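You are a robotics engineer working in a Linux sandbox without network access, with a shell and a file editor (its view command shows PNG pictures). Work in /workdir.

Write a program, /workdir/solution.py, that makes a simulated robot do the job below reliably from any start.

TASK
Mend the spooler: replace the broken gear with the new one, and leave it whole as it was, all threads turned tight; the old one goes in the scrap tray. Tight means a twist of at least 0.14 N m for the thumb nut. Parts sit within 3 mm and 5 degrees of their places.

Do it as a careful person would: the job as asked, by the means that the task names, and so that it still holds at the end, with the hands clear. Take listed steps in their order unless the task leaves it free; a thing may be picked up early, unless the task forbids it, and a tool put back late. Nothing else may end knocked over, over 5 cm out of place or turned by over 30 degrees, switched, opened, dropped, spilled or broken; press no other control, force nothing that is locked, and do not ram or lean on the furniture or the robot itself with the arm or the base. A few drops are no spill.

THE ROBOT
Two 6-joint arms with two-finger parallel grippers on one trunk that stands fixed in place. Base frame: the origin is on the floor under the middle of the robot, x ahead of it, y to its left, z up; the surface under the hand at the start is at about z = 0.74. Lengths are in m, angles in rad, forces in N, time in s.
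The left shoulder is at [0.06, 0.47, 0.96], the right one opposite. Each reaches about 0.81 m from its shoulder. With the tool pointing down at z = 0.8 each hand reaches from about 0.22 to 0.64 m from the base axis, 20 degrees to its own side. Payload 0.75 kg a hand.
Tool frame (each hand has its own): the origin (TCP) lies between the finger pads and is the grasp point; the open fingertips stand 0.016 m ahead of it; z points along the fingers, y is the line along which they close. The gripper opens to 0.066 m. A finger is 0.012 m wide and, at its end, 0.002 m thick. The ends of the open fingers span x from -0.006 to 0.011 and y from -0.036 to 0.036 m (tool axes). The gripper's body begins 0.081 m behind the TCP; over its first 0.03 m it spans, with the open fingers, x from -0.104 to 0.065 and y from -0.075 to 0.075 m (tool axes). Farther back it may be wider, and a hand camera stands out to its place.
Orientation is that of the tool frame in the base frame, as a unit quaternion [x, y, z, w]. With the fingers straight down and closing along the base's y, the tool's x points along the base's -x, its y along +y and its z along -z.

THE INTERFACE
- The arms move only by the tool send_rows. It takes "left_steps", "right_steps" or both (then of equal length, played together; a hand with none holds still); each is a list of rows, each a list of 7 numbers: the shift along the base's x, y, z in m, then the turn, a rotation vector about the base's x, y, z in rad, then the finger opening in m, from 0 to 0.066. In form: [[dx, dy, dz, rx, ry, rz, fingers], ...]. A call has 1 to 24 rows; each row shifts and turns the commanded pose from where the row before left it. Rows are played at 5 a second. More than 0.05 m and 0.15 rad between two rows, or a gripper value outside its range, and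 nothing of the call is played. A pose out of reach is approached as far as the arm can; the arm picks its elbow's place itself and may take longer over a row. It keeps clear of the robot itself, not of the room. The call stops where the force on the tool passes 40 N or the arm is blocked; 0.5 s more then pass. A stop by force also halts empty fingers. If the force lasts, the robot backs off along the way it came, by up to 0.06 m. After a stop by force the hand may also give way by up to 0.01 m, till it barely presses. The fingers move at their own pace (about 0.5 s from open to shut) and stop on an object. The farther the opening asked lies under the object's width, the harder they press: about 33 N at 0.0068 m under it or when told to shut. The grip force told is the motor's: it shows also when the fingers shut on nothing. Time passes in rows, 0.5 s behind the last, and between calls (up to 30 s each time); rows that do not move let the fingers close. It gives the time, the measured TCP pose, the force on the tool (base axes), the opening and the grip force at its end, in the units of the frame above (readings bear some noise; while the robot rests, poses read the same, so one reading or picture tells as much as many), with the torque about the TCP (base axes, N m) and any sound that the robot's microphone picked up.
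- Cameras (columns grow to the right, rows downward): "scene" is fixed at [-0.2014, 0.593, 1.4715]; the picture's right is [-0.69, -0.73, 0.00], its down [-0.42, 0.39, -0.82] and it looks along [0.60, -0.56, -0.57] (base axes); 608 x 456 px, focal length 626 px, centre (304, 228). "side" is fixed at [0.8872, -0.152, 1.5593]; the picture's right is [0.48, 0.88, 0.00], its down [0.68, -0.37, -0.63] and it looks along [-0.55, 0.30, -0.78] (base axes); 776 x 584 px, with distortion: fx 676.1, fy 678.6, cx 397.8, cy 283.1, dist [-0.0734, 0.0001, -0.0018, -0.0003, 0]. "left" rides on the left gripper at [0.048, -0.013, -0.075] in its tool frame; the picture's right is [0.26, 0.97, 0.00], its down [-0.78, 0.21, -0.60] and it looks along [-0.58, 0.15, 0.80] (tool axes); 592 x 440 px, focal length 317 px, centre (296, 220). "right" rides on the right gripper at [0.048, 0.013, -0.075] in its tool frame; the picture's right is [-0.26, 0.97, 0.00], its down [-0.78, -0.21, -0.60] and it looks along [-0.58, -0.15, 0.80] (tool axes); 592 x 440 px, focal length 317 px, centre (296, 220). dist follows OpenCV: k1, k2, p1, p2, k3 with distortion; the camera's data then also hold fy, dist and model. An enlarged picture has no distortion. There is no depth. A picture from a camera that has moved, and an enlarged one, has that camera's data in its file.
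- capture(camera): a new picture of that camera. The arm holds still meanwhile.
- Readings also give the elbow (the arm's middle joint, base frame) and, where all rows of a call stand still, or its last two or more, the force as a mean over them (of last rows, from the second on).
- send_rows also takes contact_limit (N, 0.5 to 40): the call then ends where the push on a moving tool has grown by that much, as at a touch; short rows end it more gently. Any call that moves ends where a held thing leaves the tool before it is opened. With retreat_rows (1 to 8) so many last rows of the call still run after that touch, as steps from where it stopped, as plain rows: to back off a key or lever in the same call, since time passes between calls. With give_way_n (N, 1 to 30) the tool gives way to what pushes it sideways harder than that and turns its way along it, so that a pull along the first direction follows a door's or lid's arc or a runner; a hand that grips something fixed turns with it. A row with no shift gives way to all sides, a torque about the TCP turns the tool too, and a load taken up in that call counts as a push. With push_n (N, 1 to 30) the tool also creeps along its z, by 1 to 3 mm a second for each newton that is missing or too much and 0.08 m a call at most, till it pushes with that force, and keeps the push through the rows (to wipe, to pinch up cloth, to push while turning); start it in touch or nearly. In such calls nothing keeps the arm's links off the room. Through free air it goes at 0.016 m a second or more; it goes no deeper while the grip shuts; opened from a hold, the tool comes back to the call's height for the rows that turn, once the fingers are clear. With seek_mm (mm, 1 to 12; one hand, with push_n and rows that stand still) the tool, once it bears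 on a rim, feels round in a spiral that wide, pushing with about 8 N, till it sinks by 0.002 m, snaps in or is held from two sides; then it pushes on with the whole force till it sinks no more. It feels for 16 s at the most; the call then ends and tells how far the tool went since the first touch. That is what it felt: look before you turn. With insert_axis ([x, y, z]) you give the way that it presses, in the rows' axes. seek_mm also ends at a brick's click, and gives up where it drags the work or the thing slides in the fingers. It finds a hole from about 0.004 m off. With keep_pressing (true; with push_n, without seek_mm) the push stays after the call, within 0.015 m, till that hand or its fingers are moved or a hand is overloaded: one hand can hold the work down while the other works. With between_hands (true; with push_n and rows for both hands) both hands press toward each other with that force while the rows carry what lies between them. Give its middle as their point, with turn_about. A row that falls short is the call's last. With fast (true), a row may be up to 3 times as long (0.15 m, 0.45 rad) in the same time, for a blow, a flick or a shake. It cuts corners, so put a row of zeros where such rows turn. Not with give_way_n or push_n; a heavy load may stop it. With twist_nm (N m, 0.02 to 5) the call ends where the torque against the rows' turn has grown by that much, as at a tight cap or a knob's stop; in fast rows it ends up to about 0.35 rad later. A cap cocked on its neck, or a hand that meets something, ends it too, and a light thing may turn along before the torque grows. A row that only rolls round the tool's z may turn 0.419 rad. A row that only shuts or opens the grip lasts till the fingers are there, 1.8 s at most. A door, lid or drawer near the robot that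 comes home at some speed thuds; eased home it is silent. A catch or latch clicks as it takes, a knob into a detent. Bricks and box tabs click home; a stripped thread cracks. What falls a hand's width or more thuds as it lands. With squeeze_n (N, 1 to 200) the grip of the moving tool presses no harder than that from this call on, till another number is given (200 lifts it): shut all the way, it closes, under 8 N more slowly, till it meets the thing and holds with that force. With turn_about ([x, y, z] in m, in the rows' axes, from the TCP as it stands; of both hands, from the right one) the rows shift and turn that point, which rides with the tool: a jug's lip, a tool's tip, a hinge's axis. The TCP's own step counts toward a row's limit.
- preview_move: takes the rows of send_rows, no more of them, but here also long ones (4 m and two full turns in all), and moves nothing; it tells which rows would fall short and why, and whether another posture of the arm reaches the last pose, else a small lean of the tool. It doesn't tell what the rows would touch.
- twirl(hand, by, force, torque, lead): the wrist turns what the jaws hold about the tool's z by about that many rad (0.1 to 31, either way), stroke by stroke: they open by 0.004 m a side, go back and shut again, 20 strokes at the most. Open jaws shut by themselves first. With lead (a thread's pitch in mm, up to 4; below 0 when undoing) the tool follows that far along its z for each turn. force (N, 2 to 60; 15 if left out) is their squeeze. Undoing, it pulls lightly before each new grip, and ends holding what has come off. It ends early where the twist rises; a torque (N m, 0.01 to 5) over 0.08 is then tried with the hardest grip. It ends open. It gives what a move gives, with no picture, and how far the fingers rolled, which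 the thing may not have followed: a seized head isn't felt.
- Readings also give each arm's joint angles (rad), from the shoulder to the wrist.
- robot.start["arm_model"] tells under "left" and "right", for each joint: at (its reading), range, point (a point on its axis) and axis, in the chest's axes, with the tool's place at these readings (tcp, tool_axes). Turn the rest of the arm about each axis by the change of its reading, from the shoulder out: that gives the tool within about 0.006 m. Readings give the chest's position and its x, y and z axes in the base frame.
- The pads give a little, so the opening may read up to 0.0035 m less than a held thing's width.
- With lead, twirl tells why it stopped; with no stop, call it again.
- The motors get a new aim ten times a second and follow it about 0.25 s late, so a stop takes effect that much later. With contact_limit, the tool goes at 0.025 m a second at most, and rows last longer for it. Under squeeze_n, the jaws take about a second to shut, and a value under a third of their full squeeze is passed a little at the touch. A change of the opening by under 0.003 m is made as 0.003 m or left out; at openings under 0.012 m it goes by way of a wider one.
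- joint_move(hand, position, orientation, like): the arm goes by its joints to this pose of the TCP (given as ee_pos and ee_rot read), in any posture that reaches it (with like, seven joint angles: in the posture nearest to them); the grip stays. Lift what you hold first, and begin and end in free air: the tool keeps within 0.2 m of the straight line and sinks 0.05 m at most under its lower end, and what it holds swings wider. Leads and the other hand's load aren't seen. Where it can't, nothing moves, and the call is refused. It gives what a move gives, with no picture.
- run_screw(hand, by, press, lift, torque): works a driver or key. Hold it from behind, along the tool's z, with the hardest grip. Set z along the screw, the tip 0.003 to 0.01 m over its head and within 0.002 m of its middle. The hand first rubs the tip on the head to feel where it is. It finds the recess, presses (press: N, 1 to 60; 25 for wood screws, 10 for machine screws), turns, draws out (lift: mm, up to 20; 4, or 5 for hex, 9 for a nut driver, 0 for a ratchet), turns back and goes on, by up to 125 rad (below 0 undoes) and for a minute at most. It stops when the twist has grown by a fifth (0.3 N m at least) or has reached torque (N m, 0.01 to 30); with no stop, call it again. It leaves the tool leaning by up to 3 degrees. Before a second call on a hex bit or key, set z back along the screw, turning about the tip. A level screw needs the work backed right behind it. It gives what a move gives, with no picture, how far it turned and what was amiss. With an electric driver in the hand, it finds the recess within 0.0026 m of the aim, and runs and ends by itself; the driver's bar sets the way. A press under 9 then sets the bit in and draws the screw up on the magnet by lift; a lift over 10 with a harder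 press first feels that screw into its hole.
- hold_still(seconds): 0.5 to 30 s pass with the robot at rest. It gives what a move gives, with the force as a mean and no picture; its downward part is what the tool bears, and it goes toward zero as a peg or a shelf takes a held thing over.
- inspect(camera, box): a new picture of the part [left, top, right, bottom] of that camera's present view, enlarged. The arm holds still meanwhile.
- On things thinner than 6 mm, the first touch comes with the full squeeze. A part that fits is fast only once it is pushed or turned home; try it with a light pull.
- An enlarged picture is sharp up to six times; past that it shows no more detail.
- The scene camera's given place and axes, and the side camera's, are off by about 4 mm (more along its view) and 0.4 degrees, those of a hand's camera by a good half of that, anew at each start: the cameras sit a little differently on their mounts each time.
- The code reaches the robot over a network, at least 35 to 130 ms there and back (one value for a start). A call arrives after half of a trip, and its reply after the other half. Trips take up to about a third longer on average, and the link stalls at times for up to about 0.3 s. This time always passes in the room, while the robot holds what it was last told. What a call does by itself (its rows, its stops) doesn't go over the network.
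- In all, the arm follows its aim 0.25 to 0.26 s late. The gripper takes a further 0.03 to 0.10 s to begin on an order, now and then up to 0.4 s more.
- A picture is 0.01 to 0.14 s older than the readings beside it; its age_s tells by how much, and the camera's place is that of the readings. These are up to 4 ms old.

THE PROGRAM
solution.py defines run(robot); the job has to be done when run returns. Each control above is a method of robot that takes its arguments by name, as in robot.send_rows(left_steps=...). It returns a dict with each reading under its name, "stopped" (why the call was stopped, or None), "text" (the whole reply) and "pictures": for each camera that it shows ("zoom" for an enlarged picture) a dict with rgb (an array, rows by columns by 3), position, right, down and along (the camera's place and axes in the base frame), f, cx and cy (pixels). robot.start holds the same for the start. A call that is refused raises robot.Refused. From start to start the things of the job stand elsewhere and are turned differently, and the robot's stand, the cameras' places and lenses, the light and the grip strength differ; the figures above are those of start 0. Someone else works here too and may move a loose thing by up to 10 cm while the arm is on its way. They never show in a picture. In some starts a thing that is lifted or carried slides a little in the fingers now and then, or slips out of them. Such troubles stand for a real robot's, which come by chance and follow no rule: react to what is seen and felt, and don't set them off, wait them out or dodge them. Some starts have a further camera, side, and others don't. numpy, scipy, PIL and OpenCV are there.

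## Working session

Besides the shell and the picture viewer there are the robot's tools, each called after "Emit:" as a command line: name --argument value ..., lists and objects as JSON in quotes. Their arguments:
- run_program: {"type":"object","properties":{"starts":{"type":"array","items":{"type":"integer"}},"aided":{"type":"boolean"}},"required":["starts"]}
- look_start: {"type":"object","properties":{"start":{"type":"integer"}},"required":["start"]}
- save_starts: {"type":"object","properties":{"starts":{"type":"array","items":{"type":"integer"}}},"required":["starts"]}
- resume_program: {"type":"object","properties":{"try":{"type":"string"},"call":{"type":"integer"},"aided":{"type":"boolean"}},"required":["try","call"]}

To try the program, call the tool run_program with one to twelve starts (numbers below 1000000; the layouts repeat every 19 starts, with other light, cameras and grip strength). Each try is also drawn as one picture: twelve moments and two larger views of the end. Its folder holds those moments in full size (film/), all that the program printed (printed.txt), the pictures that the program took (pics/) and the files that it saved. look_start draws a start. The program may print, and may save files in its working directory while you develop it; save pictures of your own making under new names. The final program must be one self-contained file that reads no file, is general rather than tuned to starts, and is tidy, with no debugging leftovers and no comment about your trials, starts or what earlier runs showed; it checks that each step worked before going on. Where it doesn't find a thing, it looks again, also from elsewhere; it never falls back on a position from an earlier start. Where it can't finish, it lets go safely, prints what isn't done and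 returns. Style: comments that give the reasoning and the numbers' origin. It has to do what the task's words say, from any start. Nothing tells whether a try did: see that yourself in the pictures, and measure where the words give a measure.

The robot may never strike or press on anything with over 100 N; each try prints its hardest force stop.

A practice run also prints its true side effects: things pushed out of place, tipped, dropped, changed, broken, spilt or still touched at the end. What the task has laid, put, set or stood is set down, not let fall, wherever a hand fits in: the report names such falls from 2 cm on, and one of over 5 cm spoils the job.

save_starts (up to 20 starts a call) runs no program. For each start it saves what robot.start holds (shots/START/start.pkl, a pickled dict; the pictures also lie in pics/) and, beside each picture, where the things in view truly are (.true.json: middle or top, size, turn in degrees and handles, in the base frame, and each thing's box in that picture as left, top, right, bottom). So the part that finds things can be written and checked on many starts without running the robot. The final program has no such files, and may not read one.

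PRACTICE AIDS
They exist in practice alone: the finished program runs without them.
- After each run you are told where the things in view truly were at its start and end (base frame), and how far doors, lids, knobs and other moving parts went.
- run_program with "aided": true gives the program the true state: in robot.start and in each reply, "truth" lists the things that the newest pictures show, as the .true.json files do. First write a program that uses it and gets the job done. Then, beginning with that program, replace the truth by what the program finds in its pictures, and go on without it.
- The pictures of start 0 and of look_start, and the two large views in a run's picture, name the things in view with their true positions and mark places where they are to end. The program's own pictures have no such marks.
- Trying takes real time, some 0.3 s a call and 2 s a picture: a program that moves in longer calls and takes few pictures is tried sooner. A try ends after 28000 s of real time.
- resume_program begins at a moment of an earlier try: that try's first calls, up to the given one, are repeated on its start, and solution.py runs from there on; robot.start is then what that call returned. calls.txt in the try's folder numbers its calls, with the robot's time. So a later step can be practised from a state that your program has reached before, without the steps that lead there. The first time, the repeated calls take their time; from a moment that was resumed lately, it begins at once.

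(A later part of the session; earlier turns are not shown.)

```bash
cd /workdir && cat src/g_plan.py dev/tail.py dev/mk.sh dev/lg.sh
```

```text
# ---------------------------------------------------------------- choosing grips, places and ways

def bulk(width):
    """Boxes (low and high corners) that hold the +y half of the gripper, in the tool frame:
    four lengths of a finger, then the rail, the camera, the housing opposite it and the wrist."""
    finger = np.array([[(-4, 0, 10), (10, 4, 16.5)], [(-8, 0, 0), (12, 8, 10)],
                       [(-14, 0, -20), (16, 18, 0)], [(-22, 0, -70), (28, 32, -20)]]) * MM + (0, width / 2, 0)
    body = np.array([[(-35, 0, -100), (35, 77, -62)], [(30, 0, -100), (66, 25, -65)],
                     [(-106, 0, -150), (-30, 28, -85)], [(-45, 0, -230), (45, 45, -100)]]) * MM
    return np.r_[finger, body]


def distance_to(boxes, points):
    points, boxes = np.float32(points), np.float32(boxes)
    outside = (np.maximum(np.maximum(low - points, points - high), 0) for low, high in boxes)
    return np.sqrt(min(np.einsum("ij,ij->i", d, d).min(initial=1) for d in outside))


def clearance(T, width, dots, part=None):
    """The least distance from these dots to the gripper at the pose T, and to the part it holds."""
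    dots = apply(inv(T), dots)
    dots = dots[(abs(dots[:, :2]) < 0.14).all(1) & (dots[:, 2] < 0.13)]
    least = distance_to(bulk(width), np.c_[dots[:, 0], abs(dots[:, 1]), dots[:, 2]])
    if part:
        least = min(least, distance_to([(part.mesh.low, part.mesh.high)], apply(inv(part.grip), dots)))
    return least


def strain(hand, T):
    """A cost for tool poses: 1 for a lean of 15 degrees, and 1 for an arm that is 5 cm beyond its
    easy range. It rises steeply toward a straight elbow, where the arm is hard to steer.
    Other things being equal, the camera is to look away from the shoulder."""
    stretch = hand.stretch(T)
    cost = (np.maximum(abs(stretch - 0.41) - 0.11, 0) / 0.05) ** 2 + (np.maximum(stretch - 0.585, 0) / 0.007) ** 2
    cost += (1 + T[..., 2, 2]) / (1 - np.cos(15 * DEG))
    cost += 0.2 * (1 + (unit(T[..., :2, 3] - hand.shoulder[:2]) * T[..., :2, 0]).sum(-1))
    return np.where(stretch < 0.608, cost, np.inf)


class Planner(Bench):
    # The robot keeps its hands out of this space over its own stand, as preview_move shows.
    STAND = block(60, -600, 600, 740, 826, "black").dots(10 * MM) + (0.113, 0, 0)

    def __init__(self, robot):
        super().__init__(robot)
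        self.bare = None    # which cells of the chart are bare table
        self.active = None  # the hand that is out of its waiting place

    def obstacles(self, *without):
        return np.concatenate([self.STAND] + [apply(self.place(t), t.dots) for t in self.placed(*without)])

    @staticmethod
    def crowding(hand, T, width, dots):
        """A cost for coming within 12 mm of something that stands higher than the fingertips,
        and for a wrist at its limits."""
        least = clearance(T, width, dots[dots[:, 2] > apply(T, (3 * MM, 0, 16.5 * MM))[2] - 0.5 * MM])
        if least < 1.5 * MM:
            return np.inf
        q = hand.posture(T)
        if abs(q[5]) > 2.85 or abs(q[3]) > 1.1 or not 0.25 < q[4] < 2.1:
            return np.inf
        return (max(12 * MM - least, 0) / (5 * MM)) ** 2

    def plan(self, part, targets, costs):
        """The easiest hand, grip and target (bench frame) for taking the part there, or None.
        Options are tried in the order of their cheap costs, till none can beat the best."""
        dots, holder = self.obstacles(part), [hand for hand in self.hands if hand.held is part]
        grips = [inv(part.grip)] if holder else part.grips
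        options, taking = [], {}
        for hand in holder or self.hands:
            for k, grip in enumerate(grips):
                rough = costs + strain(hand, self.B @ targets @ grip)
                if not holder:
                    rough += strain(hand, self.place(part) @ grip) + 0.3 * (hand is not self.active)
                options += [(rough[j], hand, k, j) for j in np.argsort(rough)[:300 if holder else 24]]
        best, choice = np.inf, None
        for rough, hand, k, j in sorted(options, key=lambda option: option[0]):
            if rough > best - 0.2 or rough == np.inf:
                break
            if (hand, k) not in taking:
                taking[hand, k] = 0 if holder else self.crowding(hand, self.place(part) @ grips[k], part.opening, dots)
            cost = rough + taking[hand, k]
            if cost < best:
                cost += self.crowding(hand, self.B @ targets[j] @ grips[k], part.opening, dots)
            if cost < best:
                best, choice = cost, (hand, grips[k], targets[j])
        return choice

    def parking(self, part, onward):
        """Poses on bare table for a part, and their costs. It is bound for the point onward."""
        def room(free):
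            return cv2.distanceTransform(np.uint8(free), cv2.DIST_L2, 5) * Chart.CELL

        def cells(points):
            return np.rint(points[:, :2] / Chart.CELL).astype(int)

        untaken = np.ones_like(self.bare)
        for thing in self.placed(part, self.leaflet):
            taken = cells(apply(self.place(thing), thing.dots) - (*Chart.GRID[0, 0], 0))
            untaken[tuple(np.clip(taken, 0, np.subtract(untaken.shape, 1)).T)] = False
        spots = np.dstack([Chart.GRID, np.full(untaken.shape, self.B[2, 3])])[::4, ::4]
        # One and the same hand has to reach the spot and, later, the point onward.
        reach = np.min([sum((np.maximum(norm(p - hand.shoulder + 0.22 * UP) - 0.5, 0) / 0.05) ** 2
                            for p in (spots, onward)) for hand in self.hands], 0)
        base = reach + 2 * norm(spots - onward) + np.maximum(0.28 - spots[..., 0], 0) / 0.02
        berth = 30 * MM + 0.9 * part.mesh.high[2]    # the gripper widens upward at about 45 degrees
        targets, costs = [], []
        for turn in np.array([0, 45, -45, 90, -90]) * DEG:
            lying, kernel = spin(z=turn) @ part.rest, np.zeros((61, 61), np.uint8)
            kernel[tuple(cells(apply(pose(self.B[:3, :3]) @ lying, part.dots)).T + 30)] = 1
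            edge, near = (cv2.erode(room(free), kernel)[::4, ::4] for free in (self.bare, untaken))
            good = (edge > 15 * MM) & (near > 20 * MM)
            crowded = 6 * np.maximum(1 - near / berth, 0) ** 2 + 3 * np.maximum(1 - edge / 0.06, 0) ** 2
            targets += [shift(x, y) @ lying for x, y, _ in apply(inv(self.B), spots[good])]
            costs += list((base + crowded)[good] + 0.3 * abs(turn))
        return np.reshape(targets, (-1, 4, 4)), np.array(costs)

    def travel(self, hand, goal, width=None):
        """Up, across and down to the goal, no higher than needed to keep 15 mm clear."""
        if self.active not in (hand, None):
            self.withdraw(self.active)
        self.active = hand
        start, goal, dots = hand.tool, hand.within_reach(goal), self.obstacles()
        wide = max(hand.width, width or 0)
        lowest = max(start[2, 3], goal[2, 3])
        for height in np.arange(lowest, max(lowest + 0.01, self.B[2, 3] + 0.34), 0.015):
            rise, over = (hand.within_reach(raised(T, height - T[2, 3])) for T in (start, goal))
            first, last = hand.angles(rise), hand.posture(over)
            count = int(max(abs(last - first).max() / 0.12, norm(gap(over, rise)[:3]) / 0.03)) + 1
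            path = np.linspace(first, last, count + 1)
            poses = [hand.chain.forward(q + hand.zero)[0] for q in path]
            if all(T[2, 3] > height - 0.03 and clearance(T, wide, dots, hand.held) > 15 * MM for T in poses):
                break
        if height > start[2, 3] + 2 * MM:
            hand.go(rise, pace=0.02)
        hand.follow(path[1:], rest=1, width=width)
        if height > goal[2, 3] + 2 * MM:
            hand.go(goal, pace=0.015, rest=1)

    def withdraw(self, hand):
        """To the waiting place: before its own shoulder, where the other arm never comes."""
        self.active = hand
        self.travel(hand, facing(hand.shoulder * (1, 1, 0) + (0.2, 0, self.B[2, 3] + 0.28), 0))
        self.active = None

    def viewpoint(self, hand, point, distance, turn=0.0):
        """A tool pose from which the point shows just above the fingertips in the picture."""
        heading = np.arctan2(*(point - hand.shoulder)[1::-1]) + turn
        for lean in np.arange(10, 61, 5) * DEG:
            T = facing(point, heading, lean) @ shift(x=0.15 * distance, z=-distance)
            if hand.stretch(T) < 0.58:
                break
        dots = self.obstacles()
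        while clearance(T, OPEN, dots, hand.held) < 20 * MM:
            T = raised(T, 10 * MM)
        return T


# ======================= development wrapper =======================
import pickle,time,traceback,os
np.set_printoptions(precision=1,suppress=True,linewidth=250)
U=np.array([1e3,1e3,1e3,57.3,57.3,57.3])
LOG=[None,None]
def log(*a):
    t='[%d] '%(LOG[1].n if LOG[1] else 0)+' '.join(str(x) for x in a)
    if LOG[0]: LOG[0].write(t+'\n');LOG[0].flush()
    else: print(t)
class Dev:
    def __init__(s,robot): s.r=robot;s.n=0;s.pics=[];s.start=robot.start;s.Refused=robot.Refused;s.time=0;s.truth={t['name']:t for t in robot.start.get('truth',[])}
    def __getattr__(s,k):
        f=getattr(s.r,k)
        def g(**kw):
            s.n+=1;r=f(**kw);s.time=r.get('time_s',s.time)
            if k in('capture','inspect'): s.pics.append(r['pictures'])
            s.truth.update({t['name']:t for t in r.get('truth',[])})
            if "out of reach" in r.get("text",""): log("!! short:",re.search("out of reach.*",r["text"])[0][:200])
            if r.get('stopped'): log('!! stopped:',r['stopped'][:200])
            if r.get('heard'): log('!! heard:',r['heard'])
            return r
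        return g
def drawfit(view,guesses,gamma=0.8,text=''):
    im=np.ascontiguousarray(np.uint8(255*(view.rgb[...,::-1]/255.)**gamma))
    for g in guesses:
        for o in g.outlines:
            if o.view is not view: continue
            _,px,_=o.placed(g.T)
            w=o.misses(g.T,1.5*view.blur)[1] if hasattr(o,'found') else np.ones(len(px))
            for p,v in list(zip(px,w))[::2]:
                cv2.circle(im,tuple(np.int32(p*16)),12,(0,255,0) if v>0.4 else (255,0,255),-1,cv2.LINE_AA,4)
    cv2.putText(im,text,(5,im.shape[0]-8),0,.55,(0,255,255),2)
    return im
def allthings(b): return [b.plate,b.leaflet,b.tray,b.new,b.old,b.cover,b.nut,b.crank,b.cone,*b.wheels]
def state(b):
    H=[{a:(v.__dict__ if a=='chain' else v.name if a=='held' and v else v) for a,v in h.__dict__.items() if a!='robot'} for h in b.hands]
    return dict(n=b.robot.n,B=b.B,P=b.P,H=H,bare=b.bare,active=b.active and b.active.side,names=[t.name for t in b.things],step=getattr(b,'step',-1),
                T=[{k:v for k,v in t.__dict__.items() if k in('T','grip','slack','last','origin')} for t in allthings(b)])
def restore(robot,S):
    st=pickle.load(open('/workdir/shots/8/start.pkl','rb'));robot.start,keep=st,robot.start;b=Mechanic(robot);robot.start=keep
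    robot.n,b.B,b.P,b.bare,b.step=S['n'],S['B'],S['P'],S['bare'],S['step']
    by={t.name:t for t in allthings(b)};b.things=[by[n] for n in S['names']]
    for t,v in zip(allthings(b),S['T']): t.__dict__.update(v)
    for h,d in zip(b.hands,S['H']):
        if h.side==S['active']: b.active=h
        for a,v in d.items():
            if a=='chain': h.chain.__dict__.update(v)
            elif a=='held' and v: h.held=by[v]
            else: setattr(h,a,v)
    return b
TRUE={'cone':'winding cone','crank':'spooler crank','cover':'gear cover'}
def tru(b,t):
    x=b.robot.truth.get(TRUE.get(t.name,t.name));return x and '%s y%s t%s'%(x['centre'],x['yaw'],x['tilt'])
def wrapm(cls,name):
    def deco(f):
        old=getattr(cls,name);setattr(cls,name,lambda s,*a,**k:f(old,s,*a,**k))
    return deco
def short(t): return {'spooler':'plate','crank gear':'W1','spindle gear':'W2','broken gear':'old','new gear':'new','thumb nut':'nut','scrap tray':'tray'}.get(t.name,t.name)
@wrapm(Bench,'look')
def _(old,b,h,focus=None,reach=0):
    S=pickle.dumps(state(b));b.robot.pics=[];t0=time.process_time();seen=old(b,h,focus,reach);n=b.robot.n;G=b.guesses;p=G[b.plate];f=focus or b.plate
    if LOG[0]: pickle.dump((S,b.robot.pics,h.side,focus and focus.name,reach),open('look%04d.pkl'%n,'wb'))
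    g=G[f];R=np.kron(np.eye(2),(h.mount if h.held is f else inv(p.T))[:3,:3])
    log('look',h.side[0],short(f),'OK' if seen else 'NOT SEEN','%.1fs'%(time.process_time()-t0),'dP',gap(p.T,p.prior)*U,' '.join('%s %.2f/%d'%(short(t),x.support,x.count) for t,x in G.items() if x.shown>30),
        *(['| d',R@gap(g.T,g.prior if h.held is f else p.T@inv(p.prior)@g.prior)*U] if focus else []),*(['inhand',apply(f.grip,f.hold)*1e3] if h.held is f else []))
    if LOG[0]:
        for k,v in enumerate(b.views): cv2.imwrite('f%04d_%d.jpg'%(n,k),drawfit(v,G.values(),text=f'{n} {h.side} {short(f)}'))
    return seen
@wrapm(Hand,'advance')
def _(old,h,goal,point=(0,0,0),**k):
    tr=[(h.miss(goal,point),h.force)];of=h.follow
    def fo(*a,**kk): of(*a,**kk);tr.append((h.miss(goal,point),h.force))
    h.follow=fo
    try: left=old(h,goal,point,**k)
    finally: del h.follow
    log('advance left %.1f'%(left*1e3),'xy',tr[-1][0][:2]*1e3,'z/F',' '.join('%.1f/%.0f'%(-m[2]*1e3,f[2]) for m,f in tr));return left
@wrapm(Hand,'settle')
def _(old,h,goal,point=(0,0,0),*a,**k):
    n=h.robot.n;old(h,goal,point,*a,**k);log('  settle',h.robot.n-n,h.miss(goal,point)*U)
@wrapm(Hand,'press')
def _(old,h,force):
    n=h.robot.n;f=h.force[2];z=h.tool[2,3];old(h,force);log('press',h.robot.n-n,'F %.1f -> %.1f dz %.1f'%(f,h.force[2],(h.tool[2,3]-z)*1e3),'snapped',h.snapped)
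@wrapm(Hand,'roll')
def _(old,h,a):
    T=h.tool;old(h,a);log('  roll %.2f twist %.2f lag %.3f w %.1f'%(a,h.twist,h.winding(h.aimed())-h.winding(h.q),h.width*1e3),'drift',gap(h.tool,T)[:3]*1e3,'F',h.force)
@wrapm(Hand,'grip')
def _(old,h,w,**k):
    old(h,w,**k)
    if w==0: log('grip w %.1f'%(h.width*1e3),k)
def descr(T):
    return '%s hd %.0f lean %.0f'%(np.round(T[:3,3]*1e3).astype(int),yaw_of(T@DOWN)/DEG,lean_of(T@DOWN)/DEG)
@wrapm(Planner,'plan')
def _(old,b,part,targets,costs):
    t0=time.process_time();c=old(b,part,targets,costs)
    if c:
        h,g,T=c;d=b.obstacles(part);ends=([b.place(part)@g] if part.T is not None else [])+[b.B@T@g]
        log('plan',short(part),h.side,' -> '.join('%s s%.3f c%.0f'%(descr(e),h.stretch(e),1e3*clearance(e,part.opening,d[d[:,2]>apply(e,[.003,0,.0165])[2]-.0005])) for e in ends),'%.1fs'%(time.process_time()-t0))
    else: log('plan',short(part),'NONE %.1fs'%(time.process_time()-t0))
    return c
@wrapm(Planner,'travel')
def _(old,b,h,goal,width=None):
    n=b.robot.n;old(b,h,goal,width);log('travel',h.side[0],descr(goal),'calls',b.robot.n-n,'miss',gap(h.within_reach(goal),h.tool)*U)
@wrapm(Chart,'find')
def _(old,c,*a):
    sc,T=old(c,*a);log('find %.2f'%sc,np.round(T[:2,3]*1e3),'%.0f'%(yaw_of(T)/DEG));return sc,T
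@wrapm(Scout,'find_leaflet')
def _(old,b,shots):
    old(b,shots);log('leaflet',b.leaflet.T is not None and (apply(b.place(b.leaflet),[.0965,0,0])*1e3,yaw_of(b.place(b.leaflet))/DEG-90),tru(b,b.leaflet))
    if LOG[0]: cv2.imwrite('bare.png',np.uint8(np.clip(b.chart(shots).likeness(Chart.TABLE,0,.2)*170+85,0,255))[::-1,::-1])
@wrapm(Mechanic,'sits')
def _(old,b,h,part,target):
    r=old(b,h,part,target);g=b.guesses[part];log('sits',short(part),r,gap(inv(b.guesses[b.plate].T)@g.T,target)*U,tru(b,part));return r
@wrapm(Mechanic,'recover')
def _(old,b):
    log('!! RECOVER');old(b)
class Fake:
    Refused=Exception
    def __init__(s,pics): s.p=list(pics);s.start={}
    def capture(s,**k): return dict(pictures=s.p.pop(0))
    inspect=capture
def replay(path):
    S,pics,side,focus,reach=pickle.load(open(path,'rb'));b=restore(Dev(Fake(pics)),pickle.loads(S));h=b.hands[side=='right']
    return b,h,focus and [t for t in allthings(b) if t.name==focus][0],reach
_print=print
def print(*a,**k):
    _print(*a,**k)
    if LOG[0]: log('!! PRINT',*a)
def run(robot):
    robot=Dev(robot);LOG[:]=open('log.txt','w'),robot;t0=time.time();c0=time.process_time()
    try:
        if RESUME: b=restore(robot,pickle.load(open(RESUME,'rb')))
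        else: b=Mechanic(robot);b.begin();b.step=0;log('B',b.B[:3,3]*1e3,yaw_of(b.B)/DEG,tru(b,b.nut),'zero',[h.zero/DEG for h in b.hands])
        steps=b.steps()
        for k in range(b.step,STOP):
            b.step=k;pickle.dump(state(b),open('mark%d.pkl'%k,'wb'));log('=== STEP',k,steps[k][0],'t',robot.time)
            steps[k][1](steps[k][2])
        b.withdraw(b.active);print('DONE')
    except Exception as e:
        log(traceback.format_exc());print('FAILED',repr(e))
    print('calls',robot.n,'sim %.0f real %.0f cpu %.0f'%(robot.time,time.time()-t0,time.process_time()-c0))
#!/bin/bash
# usage: mk.sh [STOP] [RESUME]
cd /workdir; (cat src/*.py dev/tail.py; echo "STOP=${1:-10}"; if [ -n "$2" ]; then echo "RESUME='/workdir/runs/$2'"; else echo "RESUME=None"; fi) > solution.py; python3 -c "import ast;ast.parse(open('solution.py').read())"; python3 -m pyflakes solution.py 2>/dev/null | grep -v "unused\|redefin" | head
#!/bin/bash
# usage: lg.sh RUN START [from to] : log without travel lines
f=/workdir/runs/$(printf %03d $1)_start$2/log.txt
awk -v a=${3:-0} -v b=${4:-99999} '{n=substr($1,2)+0; if($1 !~ /^\[/ || (n>=a&&n<=b)) print}' $f | cut -c1-${W:-210}
```

```bash
cd /workdir && cat src/a_geom.py src/b_mesh.py src/c_vision.py
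```

```text
import copy
import re

import cv2
import numpy as np
from scipy.spatial.transform import Rotation

MM = 0.001
DEG = np.pi / 180
UP = np.array([0.0, 0.0, 1.0])


# ---------------------------------------------------------------- poses (4 x 4 matrices)

def rot(vector):
    return cv2.Rodrigues(np.array(vector, float))[0]


def rotvec(matrix):
    return cv2.Rodrigues(np.array(matrix, float))[0].ravel()


def pose(R=np.eye(3), p=(0, 0, 0)):
    T = np.eye(4)
    T[:3, :3], T[:3, 3] = R, p
    return T


def shift(x=0.0, y=0.0, z=0.0):
    return pose(p=(x, y, z))


def spin(x=0.0, y=0.0, z=0.0):
    return pose(rot([x, y, z]))


def raised(T, height):
    return shift(z=height) @ T


def inv(T):
    return pose(T[:3, :3].T, -T[:3, :3].T @ T[:3, 3])


def apply(T, points):
    points = np.asarray(points, float)
    return (points.reshape(-1, 3) @ T[:3, :3].T + T[:3, 3]).reshape(points.shape)


def nudged(T, step):
    """T shifted by step[:3] and turned about its own origin by step[3:], in the outer axes."""
    return pose(rot(step[3:]) @ T[:3, :3], T[:3, 3] + step[:3])


def gap(A, B):
    """The step that nudges B to A."""
    return np.r_[A[:3, 3] - B[:3, 3], rotvec(A[:3, :3] @ B[:3, :3].T)]


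def norm(v):
    return np.linalg.norm(v, axis=-1)


def unit(v):
    return v / np.maximum(norm(v), 1e-12)[..., None]


def wrap(angle, period=2 * np.pi):
    return (angle + period / 2) % period - period / 2


def yaw_of(T):
    return np.arctan2(T[1, 0] - T[0, 1], T[0, 0] + T[1, 1])


def lean_of(T):
    return np.arccos(np.clip(T[2, 2], -1, 1))


def swing(a, b):
    """The shortest rotation from direction a to direction b."""
    axis = np.cross(a, b)
    return rot(unit(axis) * np.arctan2(norm(axis), a @ b))


# ---------------------------------------------------------------- shapes of the things

# Typical RGB of each surface where it faces up. Only the direction of the contrast between two
# surfaces is used, so the light and the colour cast matter little.
PAINTS = {"table": (118, 135, 158), "teal": (35, 80, 102), "cream": (200, 185, 160),
          "white": (200, 195, 195), "red": (150, 32, 36), "wood": (195, 155, 110),
          "brass": (140, 95, 20), "orange": (185, 80, 35), "grey": (62, 60, 62),
          "steel": (120, 120, 125), "glass": (110, 138, 135), "black": (18, 18, 18),
          "paper": (190, 180, 175)}
PAINT_INDEX = {name: i for i, name in enumerate(PAINTS)}
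PAINT_RGB = np.array(list(PAINTS.values()), float)


class Mesh:
    """Flat four-sided faces, and the edges between them."""

    def __init__(self, quads, paint, edges, sides):
        self.quads, self.paint, self.edges, self.sides = quads, paint, edges, sides
        self.normals = unit(np.cross(quads[:, 2] - quads[:, 0], quads[:, 3] - quads[:, 1]))
        bend = (self.normals[sides[:, 0]] * self.normals[sides[:, 1]]).sum(1)
        self.sharp = bend < np.cos(32 * DEG)
        self.opaque = paint[0] != PAINT_INDEX["glass"]
        self.low, self.high = quads.min((0, 1)), quads.max((0, 1))

    def __add__(self, other):
        return Mesh(np.r_[self.quads, other.quads], np.r_[self.paint, other.paint],
                    np.r_[self.edges, other.edges], np.r_[self.sides, other.sides + len(self.quads)])

    def moved(self, T):
        other = copy.copy(self)
        other.quads, other.edges = apply(T, self.quads), apply(T, self.edges)
        other.normals = self.normals @ T[:3, :3].T
        other.fronts = (other.normals * other.quads[:, 0]).sum(1) < 0    # facing the origin
        return other

    def dots(self, spacing):
        """Points spread over the faces, for judging distances."""
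        longest = norm(self.quads - np.roll(self.quads, 1, axis=1)).max(1)
        steps, found = np.ceil(longest / spacing).astype(int), []
        for count in np.unique(steps):
            u, v = np.mgrid[0:1:(count + 1) * 1j, 0:1:(count + 1) * 1j].reshape(2, -1)
            blend = np.c_[(1 - u) * (1 - v), u * (1 - v), u * v, (1 - u) * v]
            found.append((blend @ self.quads[steps == count]).reshape(-1, 3))
        found = np.concatenate(found)
        return found[np.unique(np.rint(found / spacing), axis=0, return_index=True)[1]]


def joined(meshes):
    return sum(meshes[1:], meshes[0])


def loft(rings, paint):
    """A skin over rings of points (mm). The rings run anticlockwise, and follow each other
    outward along the underside, up the flank and inward along the top."""
    a = np.array(rings, float) * MM
    b = np.roll(a, -1, axis=1)
    face = np.arange((len(a) - 1) * a.shape[1]).reshape(len(a) - 1, -1)
    quads = np.stack([a[:-1], b[:-1], b[1:], a[1:]], 2).reshape(-1, 4, 3)
    edges = np.r_[np.stack([a[1:-1], b[1:-1]], 2).reshape(-1, 2, 3),
                  np.stack([a[:-1], a[1:]], 2).reshape(-1, 2, 3)]
    sides = np.r_[np.stack([face[:-1], face[1:]], 2).reshape(-1, 2),
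                  np.stack([np.roll(face, 1, axis=1), face], 2).reshape(-1, 2)]
    return Mesh(quads, np.full(len(quads), PAINT_INDEX[paint]), edges, sides)


def ring(radius, z, y=0.0, angles=np.arange(40) * 9 * DEG):
    return np.c_[radius * np.cos(angles), y + radius * np.sin(angles), np.full(len(angles), z)]


def lathe(profile, paint, y=0.0):
    """A turned body from its (radius, height) profile."""
    return loft([ring(r, z, y) for r, z in profile], paint)


def rounded(x, y0, y1, corner, z):
    """A rectangle from -x to x and y0 to y1 with round corners."""
    arc = np.linspace(0, 90 * DEG, 7 if corner else 1)
    centres = [(x - corner, y1 - corner), (corner - x, y1 - corner),
               (corner - x, y0 + corner), (x - corner, y0 + corner)]
    return np.concatenate([ring(corner, z, cy, arc + k * 90 * DEG) + (cx, 0, 0)
                           for k, (cx, cy) in enumerate(centres)])


def capped(rings, paint):
    """A solid from its rings, closed at both ends."""
    ends = [np.broadcast_to(np.mean(r, 0), np.shape(r)) for r in (rings[0], rings[-1])]
    return loft([ends[0], *rings, ends[1]], paint)


def block(x, y0, y1, z0, z1, paint, corner=0.0):
    return capped([rounded(x, y0, y1, corner, z) for z in (z0, z1)], paint)


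def gear(teeth, under, top, paint, tip=2.05):
    """A module 2 gear, 12 mm thick, with a tooth on its x axis. under and top are the turned
    profiles of its two faces; tip is how far the teeth pass the pitch circle."""
    half = np.array([-2.1, -1.53, -0.66, 0.66, 1.53, 2.1])
    radii = teeth + np.minimum([-2.45, 0, 2.05, 2.05, 0, -2.45], np.reshape(tip, (-1, 1)))
    radii = np.broadcast_to(radii, (teeth, 6))
    angles = (np.arange(teeth)[:, None] * 2 * np.pi / teeth + half / radii).ravel()
    profile = [*under, (radii.ravel(), 0), (radii.ravel(), 12), *top]
    return loft([ring(r, z, angles=angles) for r, z in profile], paint)


def stroke(points, z, width=1.3):
    """A pen line through (x, y) points."""
    points = np.array(points, float)
    ends = unit(np.diff(points, axis=0))
    along = unit(np.r_[ends[:1], ends[1:] + ends[:-1], ends[-1:]])
    side = np.c_[along[:, 1], -along[:, 0]] * width / 2
    middle = np.r_[points, points[::-1]]
    outline = middle + np.r_[side, -side[::-1]]
    return loft([np.c_[p, np.full(len(p), h)] for p, h in
                 ((outline, z), (outline, z + 0.02), (middle, z + 0.02))], "white")


# ---------------------------------------------------------------- fitting a shape to a picture

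# Brightness and two opponent colours; colour counts more, since shadows change brightness alone.
OPPONENT = np.array([[0.25, 0.35, 0.15], [1.0, -1.0, 0.0], [0.0, -1.0, 1.0]]).T


class View:
    """One picture. Poses in it are given in the camera's axes (right, down, along)."""

    def __init__(self, picture, enlarged=1.0):
        self.rgb = picture["rgb"]
        self.blur = np.sqrt(enlarged)    # an edge's doubt in pixels, against a plain picture's
        self.f = picture["f"]
        self.centre = np.array([picture["cx"], picture["cy"]]) - 0.5
        self.size = np.array(self.rgb.shape[1::-1])
        axes = np.array([picture["right"], picture["down"], picture["along"]]).T
        self.camera = pose(Rotation.from_matrix(axes).as_matrix(), picture["position"])
        self.tones = self.rgb.astype(np.float32) @ OPPONENT.astype(np.float32)

    def project(self, points):
        return points[..., :2] / np.maximum(points[..., 2:], 1e-3) * self.f + self.centre

    def rays(self, pixels):
        flat = (np.asarray(pixels, float) - self.centre) / self.f
        return np.concatenate([flat, np.ones_like(flat[..., :1])], -1)

    def holds(self, pixels, margin=0):
        return ((pixels > margin) & (pixels < self.size - 1 - margin)).all(-1)


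def sample(image, pixels):
    pixels = pixels.astype(np.float32)
    return cv2.remap(image, pixels[..., 0], pixels[..., 1], cv2.INTER_LINEAR,
                     borderMode=cv2.BORDER_REPLICATE)


def cast(view, meshes, pixels, up):
    """Depth, expected RGB and mesh number of the nearest face at each pixel; behind all lies
    the table."""
    count, p = len(pixels), pixels.astype(np.float32)
    depth, owner = np.full(count, np.inf), np.full(count, -1)
    colour = np.tile(PAINT_RGB[PAINT_INDEX["table"]], (count, 1))
    for number in sorted(range(len(meshes) if count else 0), key=lambda k: not meshes[k].opaque):
        mesh = meshes[number]
        faces = np.flatnonzero(mesh.fronts & (mesh.quads[..., 2].min(1) > 2 * MM))
        corners = view.project(mesh.quads[faces]).astype(np.float32)
        low, high = corners.min(1), corners.max(1)
        near = ((high >= p.min(0)) & (low <= p.max(0))).all(1)
        if not near.any():
            continue
        faces, corners, low, high = faces[near], corners[near], low[near], high[near]
        some = np.flatnonzero(((p >= low.min(0)) & (p <= high.max(0))).all(1))
        x, y = p[some, :1], p[some, 1:]
        i, j = np.nonzero((x >= low[:, 0]) & (x <= high[:, 0]) & (y >= low[:, 1]) & (y <= high[:, 1]))
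        i = some[i]
        a = corners[j] - p[i, None]
        b = np.roll(a, -1, axis=1)
        inside = (a[..., 0] * b[..., 1] - a[..., 1] * b[..., 0] <= 1e-3).all(1)
        i, j = i[inside], faces[j[inside]]
        reach = ((mesh.normals[j] * mesh.quads[j, 0]).sum(1)
                 / np.minimum((mesh.normals[j] * view.rays(pixels[i])).sum(1), -1e-9))
        order = np.argsort(-reach)
        order = order[reach[order] < depth[i[order]]]
        i, j = i[order], j[order]
        if mesh.opaque:    # upright faces get about half the light of level ones
            light = 0.62 + 0.38 * np.clip(mesh.normals[j] @ up, -0.5, 1)
            depth[i], owner[i] = reach[order], number
            colour[i] = PAINT_RGB[mesh.paint[j]] * light[:, None]
        else:              # the cover lets through about half of the light, and adds some green
            colour[i] = 0.45 * colour[i] + (38, 54, 52)
    return depth, colour, owner


class Outline:
    """Points on the edges of a mesh that show in a view, each with the edge's direction and the
    contrast expected across it. around lists the other meshes in view; up is the world's up."""

    def __init__(self, view, mesh, T, around, up):
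        self.view = view
        body = mesh.moved(T)
        front = body.fronts[body.sides]
        drawn = (front[:, 0] != front[:, 1]) | (front[:, 0] & body.sharp)
        edge = np.flatnonzero(drawn & (body.edges[..., 2].min(1) > 10 * MM))
        ends = view.project(body.edges[edge])
        near = ((ends.max(1) > 0) & (ends.min(1) < view.size)).all(1)
        edge, length = edge[near], norm(ends[near, 1] - ends[near, 0])
        run = np.r_[0, np.cumsum(length)]
        marks = np.arange(0.5, run[-1], max(2.0 * view.blur, run[-1] / 1200))
        k = np.searchsorted(run, marks) - 1
        self.edge, self.part = edge[k], (marks - run[k]) / length[k]
        self.along = mesh.edges[self.edge, 1] - mesh.edges[self.edge, 0]
        self.points = mesh.edges[self.edge, 0] + self.part[:, None] * self.along
        self.contrast = np.zeros_like(self.points)
        self.keep(view.holds(self.placed(T)[1], 3))

        seen, pixels, across = self.placed(T)
        both = np.r_[pixels + 0.6 * across, pixels - 0.6 * across]
        depth, colour, owner = cast(view, [body, *around], both, up)
        tone = (colour @ OPPONENT).reshape(2, -1, 3)
        self.contrast = unit(tone[0] - tone[1])
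        nearer = depth.reshape(2, -1) < seen[:, 2] - 1.0 * MM - 2 * seen[:, 2] / view.f
        free = ~nearer.all(0) & ~(nearer & (owner.reshape(2, -1) > 0)).any(0)
        self.keep(free & (norm(tone[0] - tone[1]) > 14))

    def keep(self, which):
        for name in ("edge", "part", "along", "points", "contrast"):
            setattr(self, name, getattr(self, name)[which])

    def placed(self, T):
        """The points in the camera's axes, their pixels and the edge normals in the picture."""
        seen = apply(T, self.points)
        pixels = self.view.project(seen)
        tangent = unit(self.view.project(seen + 1e-3 * self.along @ T[:3, :3].T) - pixels)
        return seen, pixels, np.c_[-tangent[:, 1], tangent[:, 0]]

    def search(self, T, reach):
        """Look across each edge for the three best steps of the expected contrast."""
        _, self.pixels, self.across = self.placed(T)
        offsets = np.arange(-reach - 2, reach + 2.1, 0.5)
        tangent = np.c_[self.across[:, 1], -self.across[:, 0]]
        lines = self.pixels[:, None] + offsets[:, None] * self.across[:, None]
        tones = sum(sample(self.view.tones, lines + s * tangent[:, None]) for s in (-1, 0, 1)) / 3
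        tones = cv2.GaussianBlur(tones, (7, 1), 1.4)
        step = tones[:, 4:] - tones[:, :-4]
        score = (step * self.contrast[:, None]).sum(2)
        score -= 0.4 * np.sqrt(np.maximum((step ** 2).sum(2) - score ** 2, 0))
        left, mid, right = score[:, :-2], score[:, 1:-1], score[:, 2:]
        peaks = np.where((mid > left) & (mid >= right) & (mid > 4), mid, 0)
        best = np.argsort(-peaks, axis=1)[:, :3]
        left, mid, right, peaks = (np.take_along_axis(v, best, 1) for v in (left, mid, right, peaks))
        fine = 0.25 * (right - left) / np.maximum(2 * mid - left - right, 1e-6)
        self.found = offsets[3:-3][best] + np.clip(fine, -0.25, 0.25)
        self.strength = peaks ** 2 / (peaks ** 2 + 9.0 ** 2) * peaks / np.maximum(peaks[:, :1], 1e-6)

    def misses(self, T, spread):
        """For each point: pixels to the edge found, its weight, and how a nudge of T moves it."""
        seen = apply(T, self.points)
        moved = ((self.view.project(seen) - self.pixels) * self.across).sum(1)
        miss = self.found - moved[:, None]
        weight = self.strength / (1 + (miss / spread) ** 2) ** 2
        total = weight.sum(1)
        flat = (self.across * seen[:, :2]).sum(1) / seen[:, 2]
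        pull = np.c_[self.across, -flat] * self.view.f / seen[:, 2:]
        return ((weight * miss).sum(1) / np.maximum(total, 1e-9), np.minimum(total, 1),
                np.c_[pull, np.cross(seen - T[:3, 3], pull)])

    def best_shift(self, T, reach, blur):
        """The shift in pixels that lays most of the outline on edges, and how well it then fits."""
        _, pixels, across = self.placed(T)
        tones = cv2.GaussianBlur(self.view.tones, (0, 0), blur)
        slopes = np.dstack([cv2.Sobel(tones, -1, 1, 0), cv2.Sobel(tones, -1, 0, 1)]) * blur / 4
        slopes = np.pad(slopes, ((reach, reach), (reach, reach), (0, 0)))
        wanted = np.c_[self.contrast * across[:, :1], self.contrast * across[:, 1:]]
        stride, votes = max(1, int(blur)), 0
        chosen = np.flatnonzero(self.view.holds(pixels))[::max(1, len(pixels) // 300)]
        for (x, y), w in zip(np.rint(pixels[chosen]).astype(int), wanted[chosen].astype(np.float32)):
            patch = slopes[y:y + 2 * reach + 1:stride, x:x + 2 * reach + 1:stride]
            votes = votes + np.clip(patch @ w / 25, -0.3, 1)
        if not len(chosen):
            return np.zeros(2), 0.0
        row, column = np.unravel_index(np.argmax(votes), votes.shape)
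        return np.array([column, row]) * stride - reach, votes.max() / len(chosen)


class Guess:
    """A mesh at a pose in the camera's axes, where it is expected with the information matrix
    doubt. A guess that rides is expected to move along with the first guess of its fit.
    The fit leaves here the pose and its covariance, the number of outline points that should show
    (shown), that of those on edges (count), their share (support) and the verdict (seen)."""

    def __init__(self, mesh, T, doubt, rides=False, start=None):
        self.mesh, self.prior, self.doubt, self.rides = mesh, T, doubt, rides
        self.T = T if start is None else start
        self.outlines, self.traced = [], None

    def trace(self, views, around, up):
        self.traced = self.T
        outlines = [Outline(view, self.mesh, self.T, around, up) for view in views]
        self.outlines = [outline for outline in outlines if len(outline.points) > 5]

    def stale(self):
        return self.traced is None or abs(gap(self.T, self.traced) / np.repeat([MM, DEG], 3)).max() > 1


def lever(arm):
    """How a nudge about one point shows at another, arm away from it."""
    matrix = np.eye(6)
    matrix[:3, 3:] = np.cross(arm, np.eye(3))
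    return matrix


def fit(views, guesses, around, up, reaches=(6, 3, 2)):
    """Move the guesses till their outlines lie on the edges of the views, which share one camera
    pose. reaches tells for each round how many pixels away an edge is sought."""
    first, size = guesses[0], 6 * len(guesses)
    for reach in reaches:
        solids = [(guess, guess.mesh.moved(guess.T)) for guess in guesses]
        for guess in guesses:
            if guess.stale():
                guess.trace(views, around + [m for g, m in solids if g is not guess], up)
            for outline in guess.outlines:
                outline.search(guess.T, np.ceil(reach * outline.view.blur) + 1)
        for spread in np.geomspace(reach, max(reach / 3, 1.0), 5):
            information, pull = np.zeros((size, size)), np.zeros(size)
            for k, guess in enumerate(guesses):
                own, J, prior = slice(6 * k, 6 * k + 6), np.eye(6, size, 6 * k), guess.prior
                if guess.rides:
                    prior = first.T @ inv(first.prior) @ prior
                    J[:, :6] = -lever(prior[:3, 3] - first.T[:3, 3])
                information += J.T @ guess.doubt @ J
                pull += J.T @ guess.doubt @ gap(prior, guess.T)
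                for outline in guess.outlines:
                    miss, weight, J = outline.misses(guess.T, spread * outline.view.blur)
                    # Neighbouring points err alike, so each counts as if good to about 2 pixels.
                    weight = weight / (2 * spread * outline.view.blur) ** 2
                    information[own, own] += J.T @ (J * weight[:, None])
                    pull[own] += J.T @ (weight * miss)
            covariance = np.linalg.inv(information)
            for guess, step in zip(guesses, (covariance @ pull).reshape(-1, 6)):
                guess.T = nudged(guess.T, step)
    for k, guess in enumerate(guesses):
        hits = np.concatenate([[0]] + [o.misses(guess.T, 1.5 * o.view.blur)[1] for o in guess.outlines])
        guess.support, guess.count, guess.shown = hits.mean(), hits.sum(), len(hits) - 1
        guess.seen = guess.support > 0.3 and guess.count > 25
        guess.covariance = covariance[6 * k:6 * k + 6, 6 * k:6 * k + 6]


def doubt_of(metres, radians, axes=np.eye(3)):
    """An information matrix from standard deviations along and about the given axes."""
    both = np.kron(np.eye(2), axes)
    spread = np.r_[np.broadcast_to(metres, 3), np.broadcast_to(radians, 3)]
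    return both @ np.diag(spread ** -2.0) @ both.T


def search(view, mesh, T, reach, around, up, rolls=(0,), blur=2.0):
    """T turned about the camera so that the outline lies on edges, within reach pixels."""
    outline = Outline(view, mesh, T, around, up)
    if len(outline.points) < 20:
        return T
    middle = unit(apply(T, outline.points).mean(0))
    found = []
    for roll in rolls:
        rolled = pose(rot(middle * roll)) @ T
        offset, score = outline.best_shift(rolled, int(reach), blur)
        aim = unit(view.rays(view.project(middle) + offset))
        found.append((pose(swing(middle, aim)) @ rolled, score))
    return max(found, key=lambda f: f[1])[0]


# ---------------------------------------------------------------- finding a thing by its colours

def chroma(rgb):
    """Hue and saturation as a vector, shortened for vivid colours, and a little of the brightness."""
    rgb = np.asarray(rgb, np.float32) + 4
    total = rgb.sum(-1)
    r, g, b = np.moveaxis(rgb, -1, 0) / total
    hue = np.stack([0.866 * (r - b), g - (r + b) / 2], -1)
    return np.concatenate([hue / np.sqrt(norm(hue) + 0.03)[..., None], 0.1 * np.log(total)[..., None]], -1)


def silhouette(view, meshes, margin):
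    mask = np.zeros(view.rgb.shape[:2], np.uint8)
    for mesh in meshes:
        for corners in view.project(mesh.quads[mesh.fronts & (mesh.quads[..., 2].min(1) > 2 * MM)]):
            cv2.fillConvexPoly(mask, np.int32(np.clip(corners, -1e4, 1e4)), 1)
    return cv2.dilate(mask, np.ones((2 * margin + 1,) * 2)) > 0


def top_view(meshes):
    """Sample points of what shows from above, and of the table round it, with their colours."""
    lens = View({"rgb": np.zeros((1, 1, 3)), "f": 2000, "cx": 0.5, "cy": 0.5, "position": 2 * UP,
                 "right": (1, 0, 0), "down": (0, -1, 0), "along": -UP})    # a pixel is 1 mm
    meshes = [mesh.moved(inv(lens.camera)) for mesh in meshes]
    corners = lens.project(np.concatenate([mesh.quads.reshape(-1, 3) for mesh in meshes]))
    pixels = np.stack(np.meshgrid(*map(np.arange, corners.min(0) - 15, corners.max(0) + 15, (3, 3))), -1)
    depth, colour, _ = cast(lens, meshes, pixels.reshape(-1, 2), -UP)
    points = np.c_[pixels.reshape(-1, 2) * (MM, -MM), np.maximum(2 - depth, 0)]
    bare = (colour == PAINT_RGB[PAINT_INDEX["table"]]).all(1)
    away = 3 * cv2.distanceTransform(np.uint8(bare).reshape(pixels.shape[:2]), cv2.DIST_L2, 3).ravel()
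    pick = np.random.default_rng(0).permutation
    on, off = pick(np.flatnonzero(~bare))[:160], pick(np.flatnonzero((away > 5) & (away < 14)))[:80]
    return points[on], colour[on], points[off]


class Chart:
    """Several pictures of the table, laid on a grid over it. Each shot is a view, the camera's
    pose and the meshes, in the camera's axes, that hide something in it."""

    CELL = 4 * MM
    GRID = np.stack(np.meshgrid(np.arange(0.1, 0.8, CELL), np.arange(-0.56, 0.56, CELL), indexing="ij"), -1)
    TABLE = chroma(PAINT_RGB[PAINT_INDEX["table"]])

    def __init__(self, shots, level):
        self.level, self.shots, self.layers = level, [], {}
        for view, camera, hiding in shots:
            rgb = cv2.GaussianBlur(view.rgb, (3, 3), 0).astype(np.float32)
            shown = ~silhouette(view, hiding, 4)
            # White balance: most of what is bluish right before the robot is the table.
            near = (self.GRID[..., 0] < 0.6) & (abs(self.GRID[..., 1]) < 0.4)
            seen = sample(np.dstack([rgb, shown]), self.pixels(view, camera, 0))[near]
            inside = view.holds(self.pixels(view, camera, 0))[near]
            table = seen[inside & (seen[:, 3] > 0.9) & (seen[:, 2] > np.maximum(1.04 * seen[:, 0], 45)), :3]
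            if len(table) > 100:
                rgb *= PAINT_RGB[PAINT_INDEX["table"]] / np.median(table, 0)
                shown &= rgb.max(2) > 35    # the robot is black
                self.shots.append((view, camera, hiding, np.dstack([chroma(rgb), shown]).astype(np.float32)))

    def pixels(self, view, camera, height):
        points = np.dstack([self.GRID, np.full(self.GRID.shape[:2], self.level + height)])
        return view.project(apply(inv(camera), points))

    def likeness(self, colour, height, spread):
        """For each cell: 1 where it has this chroma, 0 where it is spread off or does not show."""
        if height not in self.layers:
            self.layers[height] = []
            for view, camera, _, image in self.shots:
                pixels = self.pixels(view, camera, height)
                layer = sample(image, pixels)
                # Steep views count most: less is hidden in them, and they are sharper.
                steep = (1 + (norm(self.GRID - camera[:2, 3]) / (camera[2, 3] - self.level)) ** 2) ** -2
                self.layers[height].append((layer[..., :3], (layer[..., 3] > 0.9) * view.holds(pixels) * steep))
        total, weight = np.zeros((2, *self.GRID.shape[:2]), np.float32)
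        for layer, shown in self.layers[height]:
            total += shown * np.maximum(1 - norm(layer - colour) / spread, -0.5)
            weight += shown
        return total / np.maximum(weight, 0.02)

    def bare(self):
        return self.likeness(self.TABLE, 0, 0.2) > 0.3

    def scan(self, pattern, turns):
        """For each turn of a top view: its score and pose at the likeliest place, the best first."""
        points, colours, around = pattern
        maps, terms, edge = {}, [], int(norm(around).max() / self.CELL) + 2
        for point, colour in zip(points, colours):
            key = (*np.rint(colour / 12), round(point[2] / 0.006) * 0.006)
            if key not in maps:
                spread = max(norm(chroma(colour) - self.TABLE), 0.08)
                maps[key] = np.pad(self.likeness(chroma(colour), key[3], spread), edge) / len(points)
            terms.append(key)
        bare = np.pad(self.likeness(self.TABLE, 0, 0.2), edge)
        maps["around"] = 0.5 * np.minimum(bare - 0.6, 0) / len(around)
        terms += ["around"] * len(around)
        found, (rows, columns) = [], self.GRID.shape[:2]
        for turn in turns:
            score = np.zeros((rows, columns), np.float32)
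            steps = np.rint(apply(spin(z=turn), np.r_[points, around])[:, :2] / self.CELL).astype(int) + edge
            for key, (i, j) in zip(terms, steps):
                score += maps[key][i:i + rows, j:j + columns]
            found.append((score.max(), shift(*self.GRID.reshape(-1, 2)[score.argmax()], self.level) @ spin(z=turn)))
        return sorted(found, key=lambda f: -f[0])

    def sharpness(self, mesh, T, reach):
        """How well the mesh's outline at about this pose lies on edges: 0 by chance, 0.3 if it is there."""
        scores, weights = [0], [10]
        for view, camera, hiding, _ in self.shots:
            S = inv(camera) @ T
            if view.holds(view.project(apply(S, (mesh.low + mesh.high) / 2))):
                outline = Outline(view, mesh, S, hiding, camera[2, :3])
                scores.append(outline.best_shift(S, reach, 1.5)[1] - 0.2)
                weights.append(len(outline.points))
        return np.average(scores, weights=weights)

    def find(self, mesh, turns, reach):
        """Colours propose poses, and edges choose among the best of them. Gives a score and the pose."""
        proposals = self.scan(top_view([mesh]), turns)[:12]
        return max(((score + self.sharpness(mesh, T, reach), T) for score, T in proposals), key=lambda f: f[0])
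```

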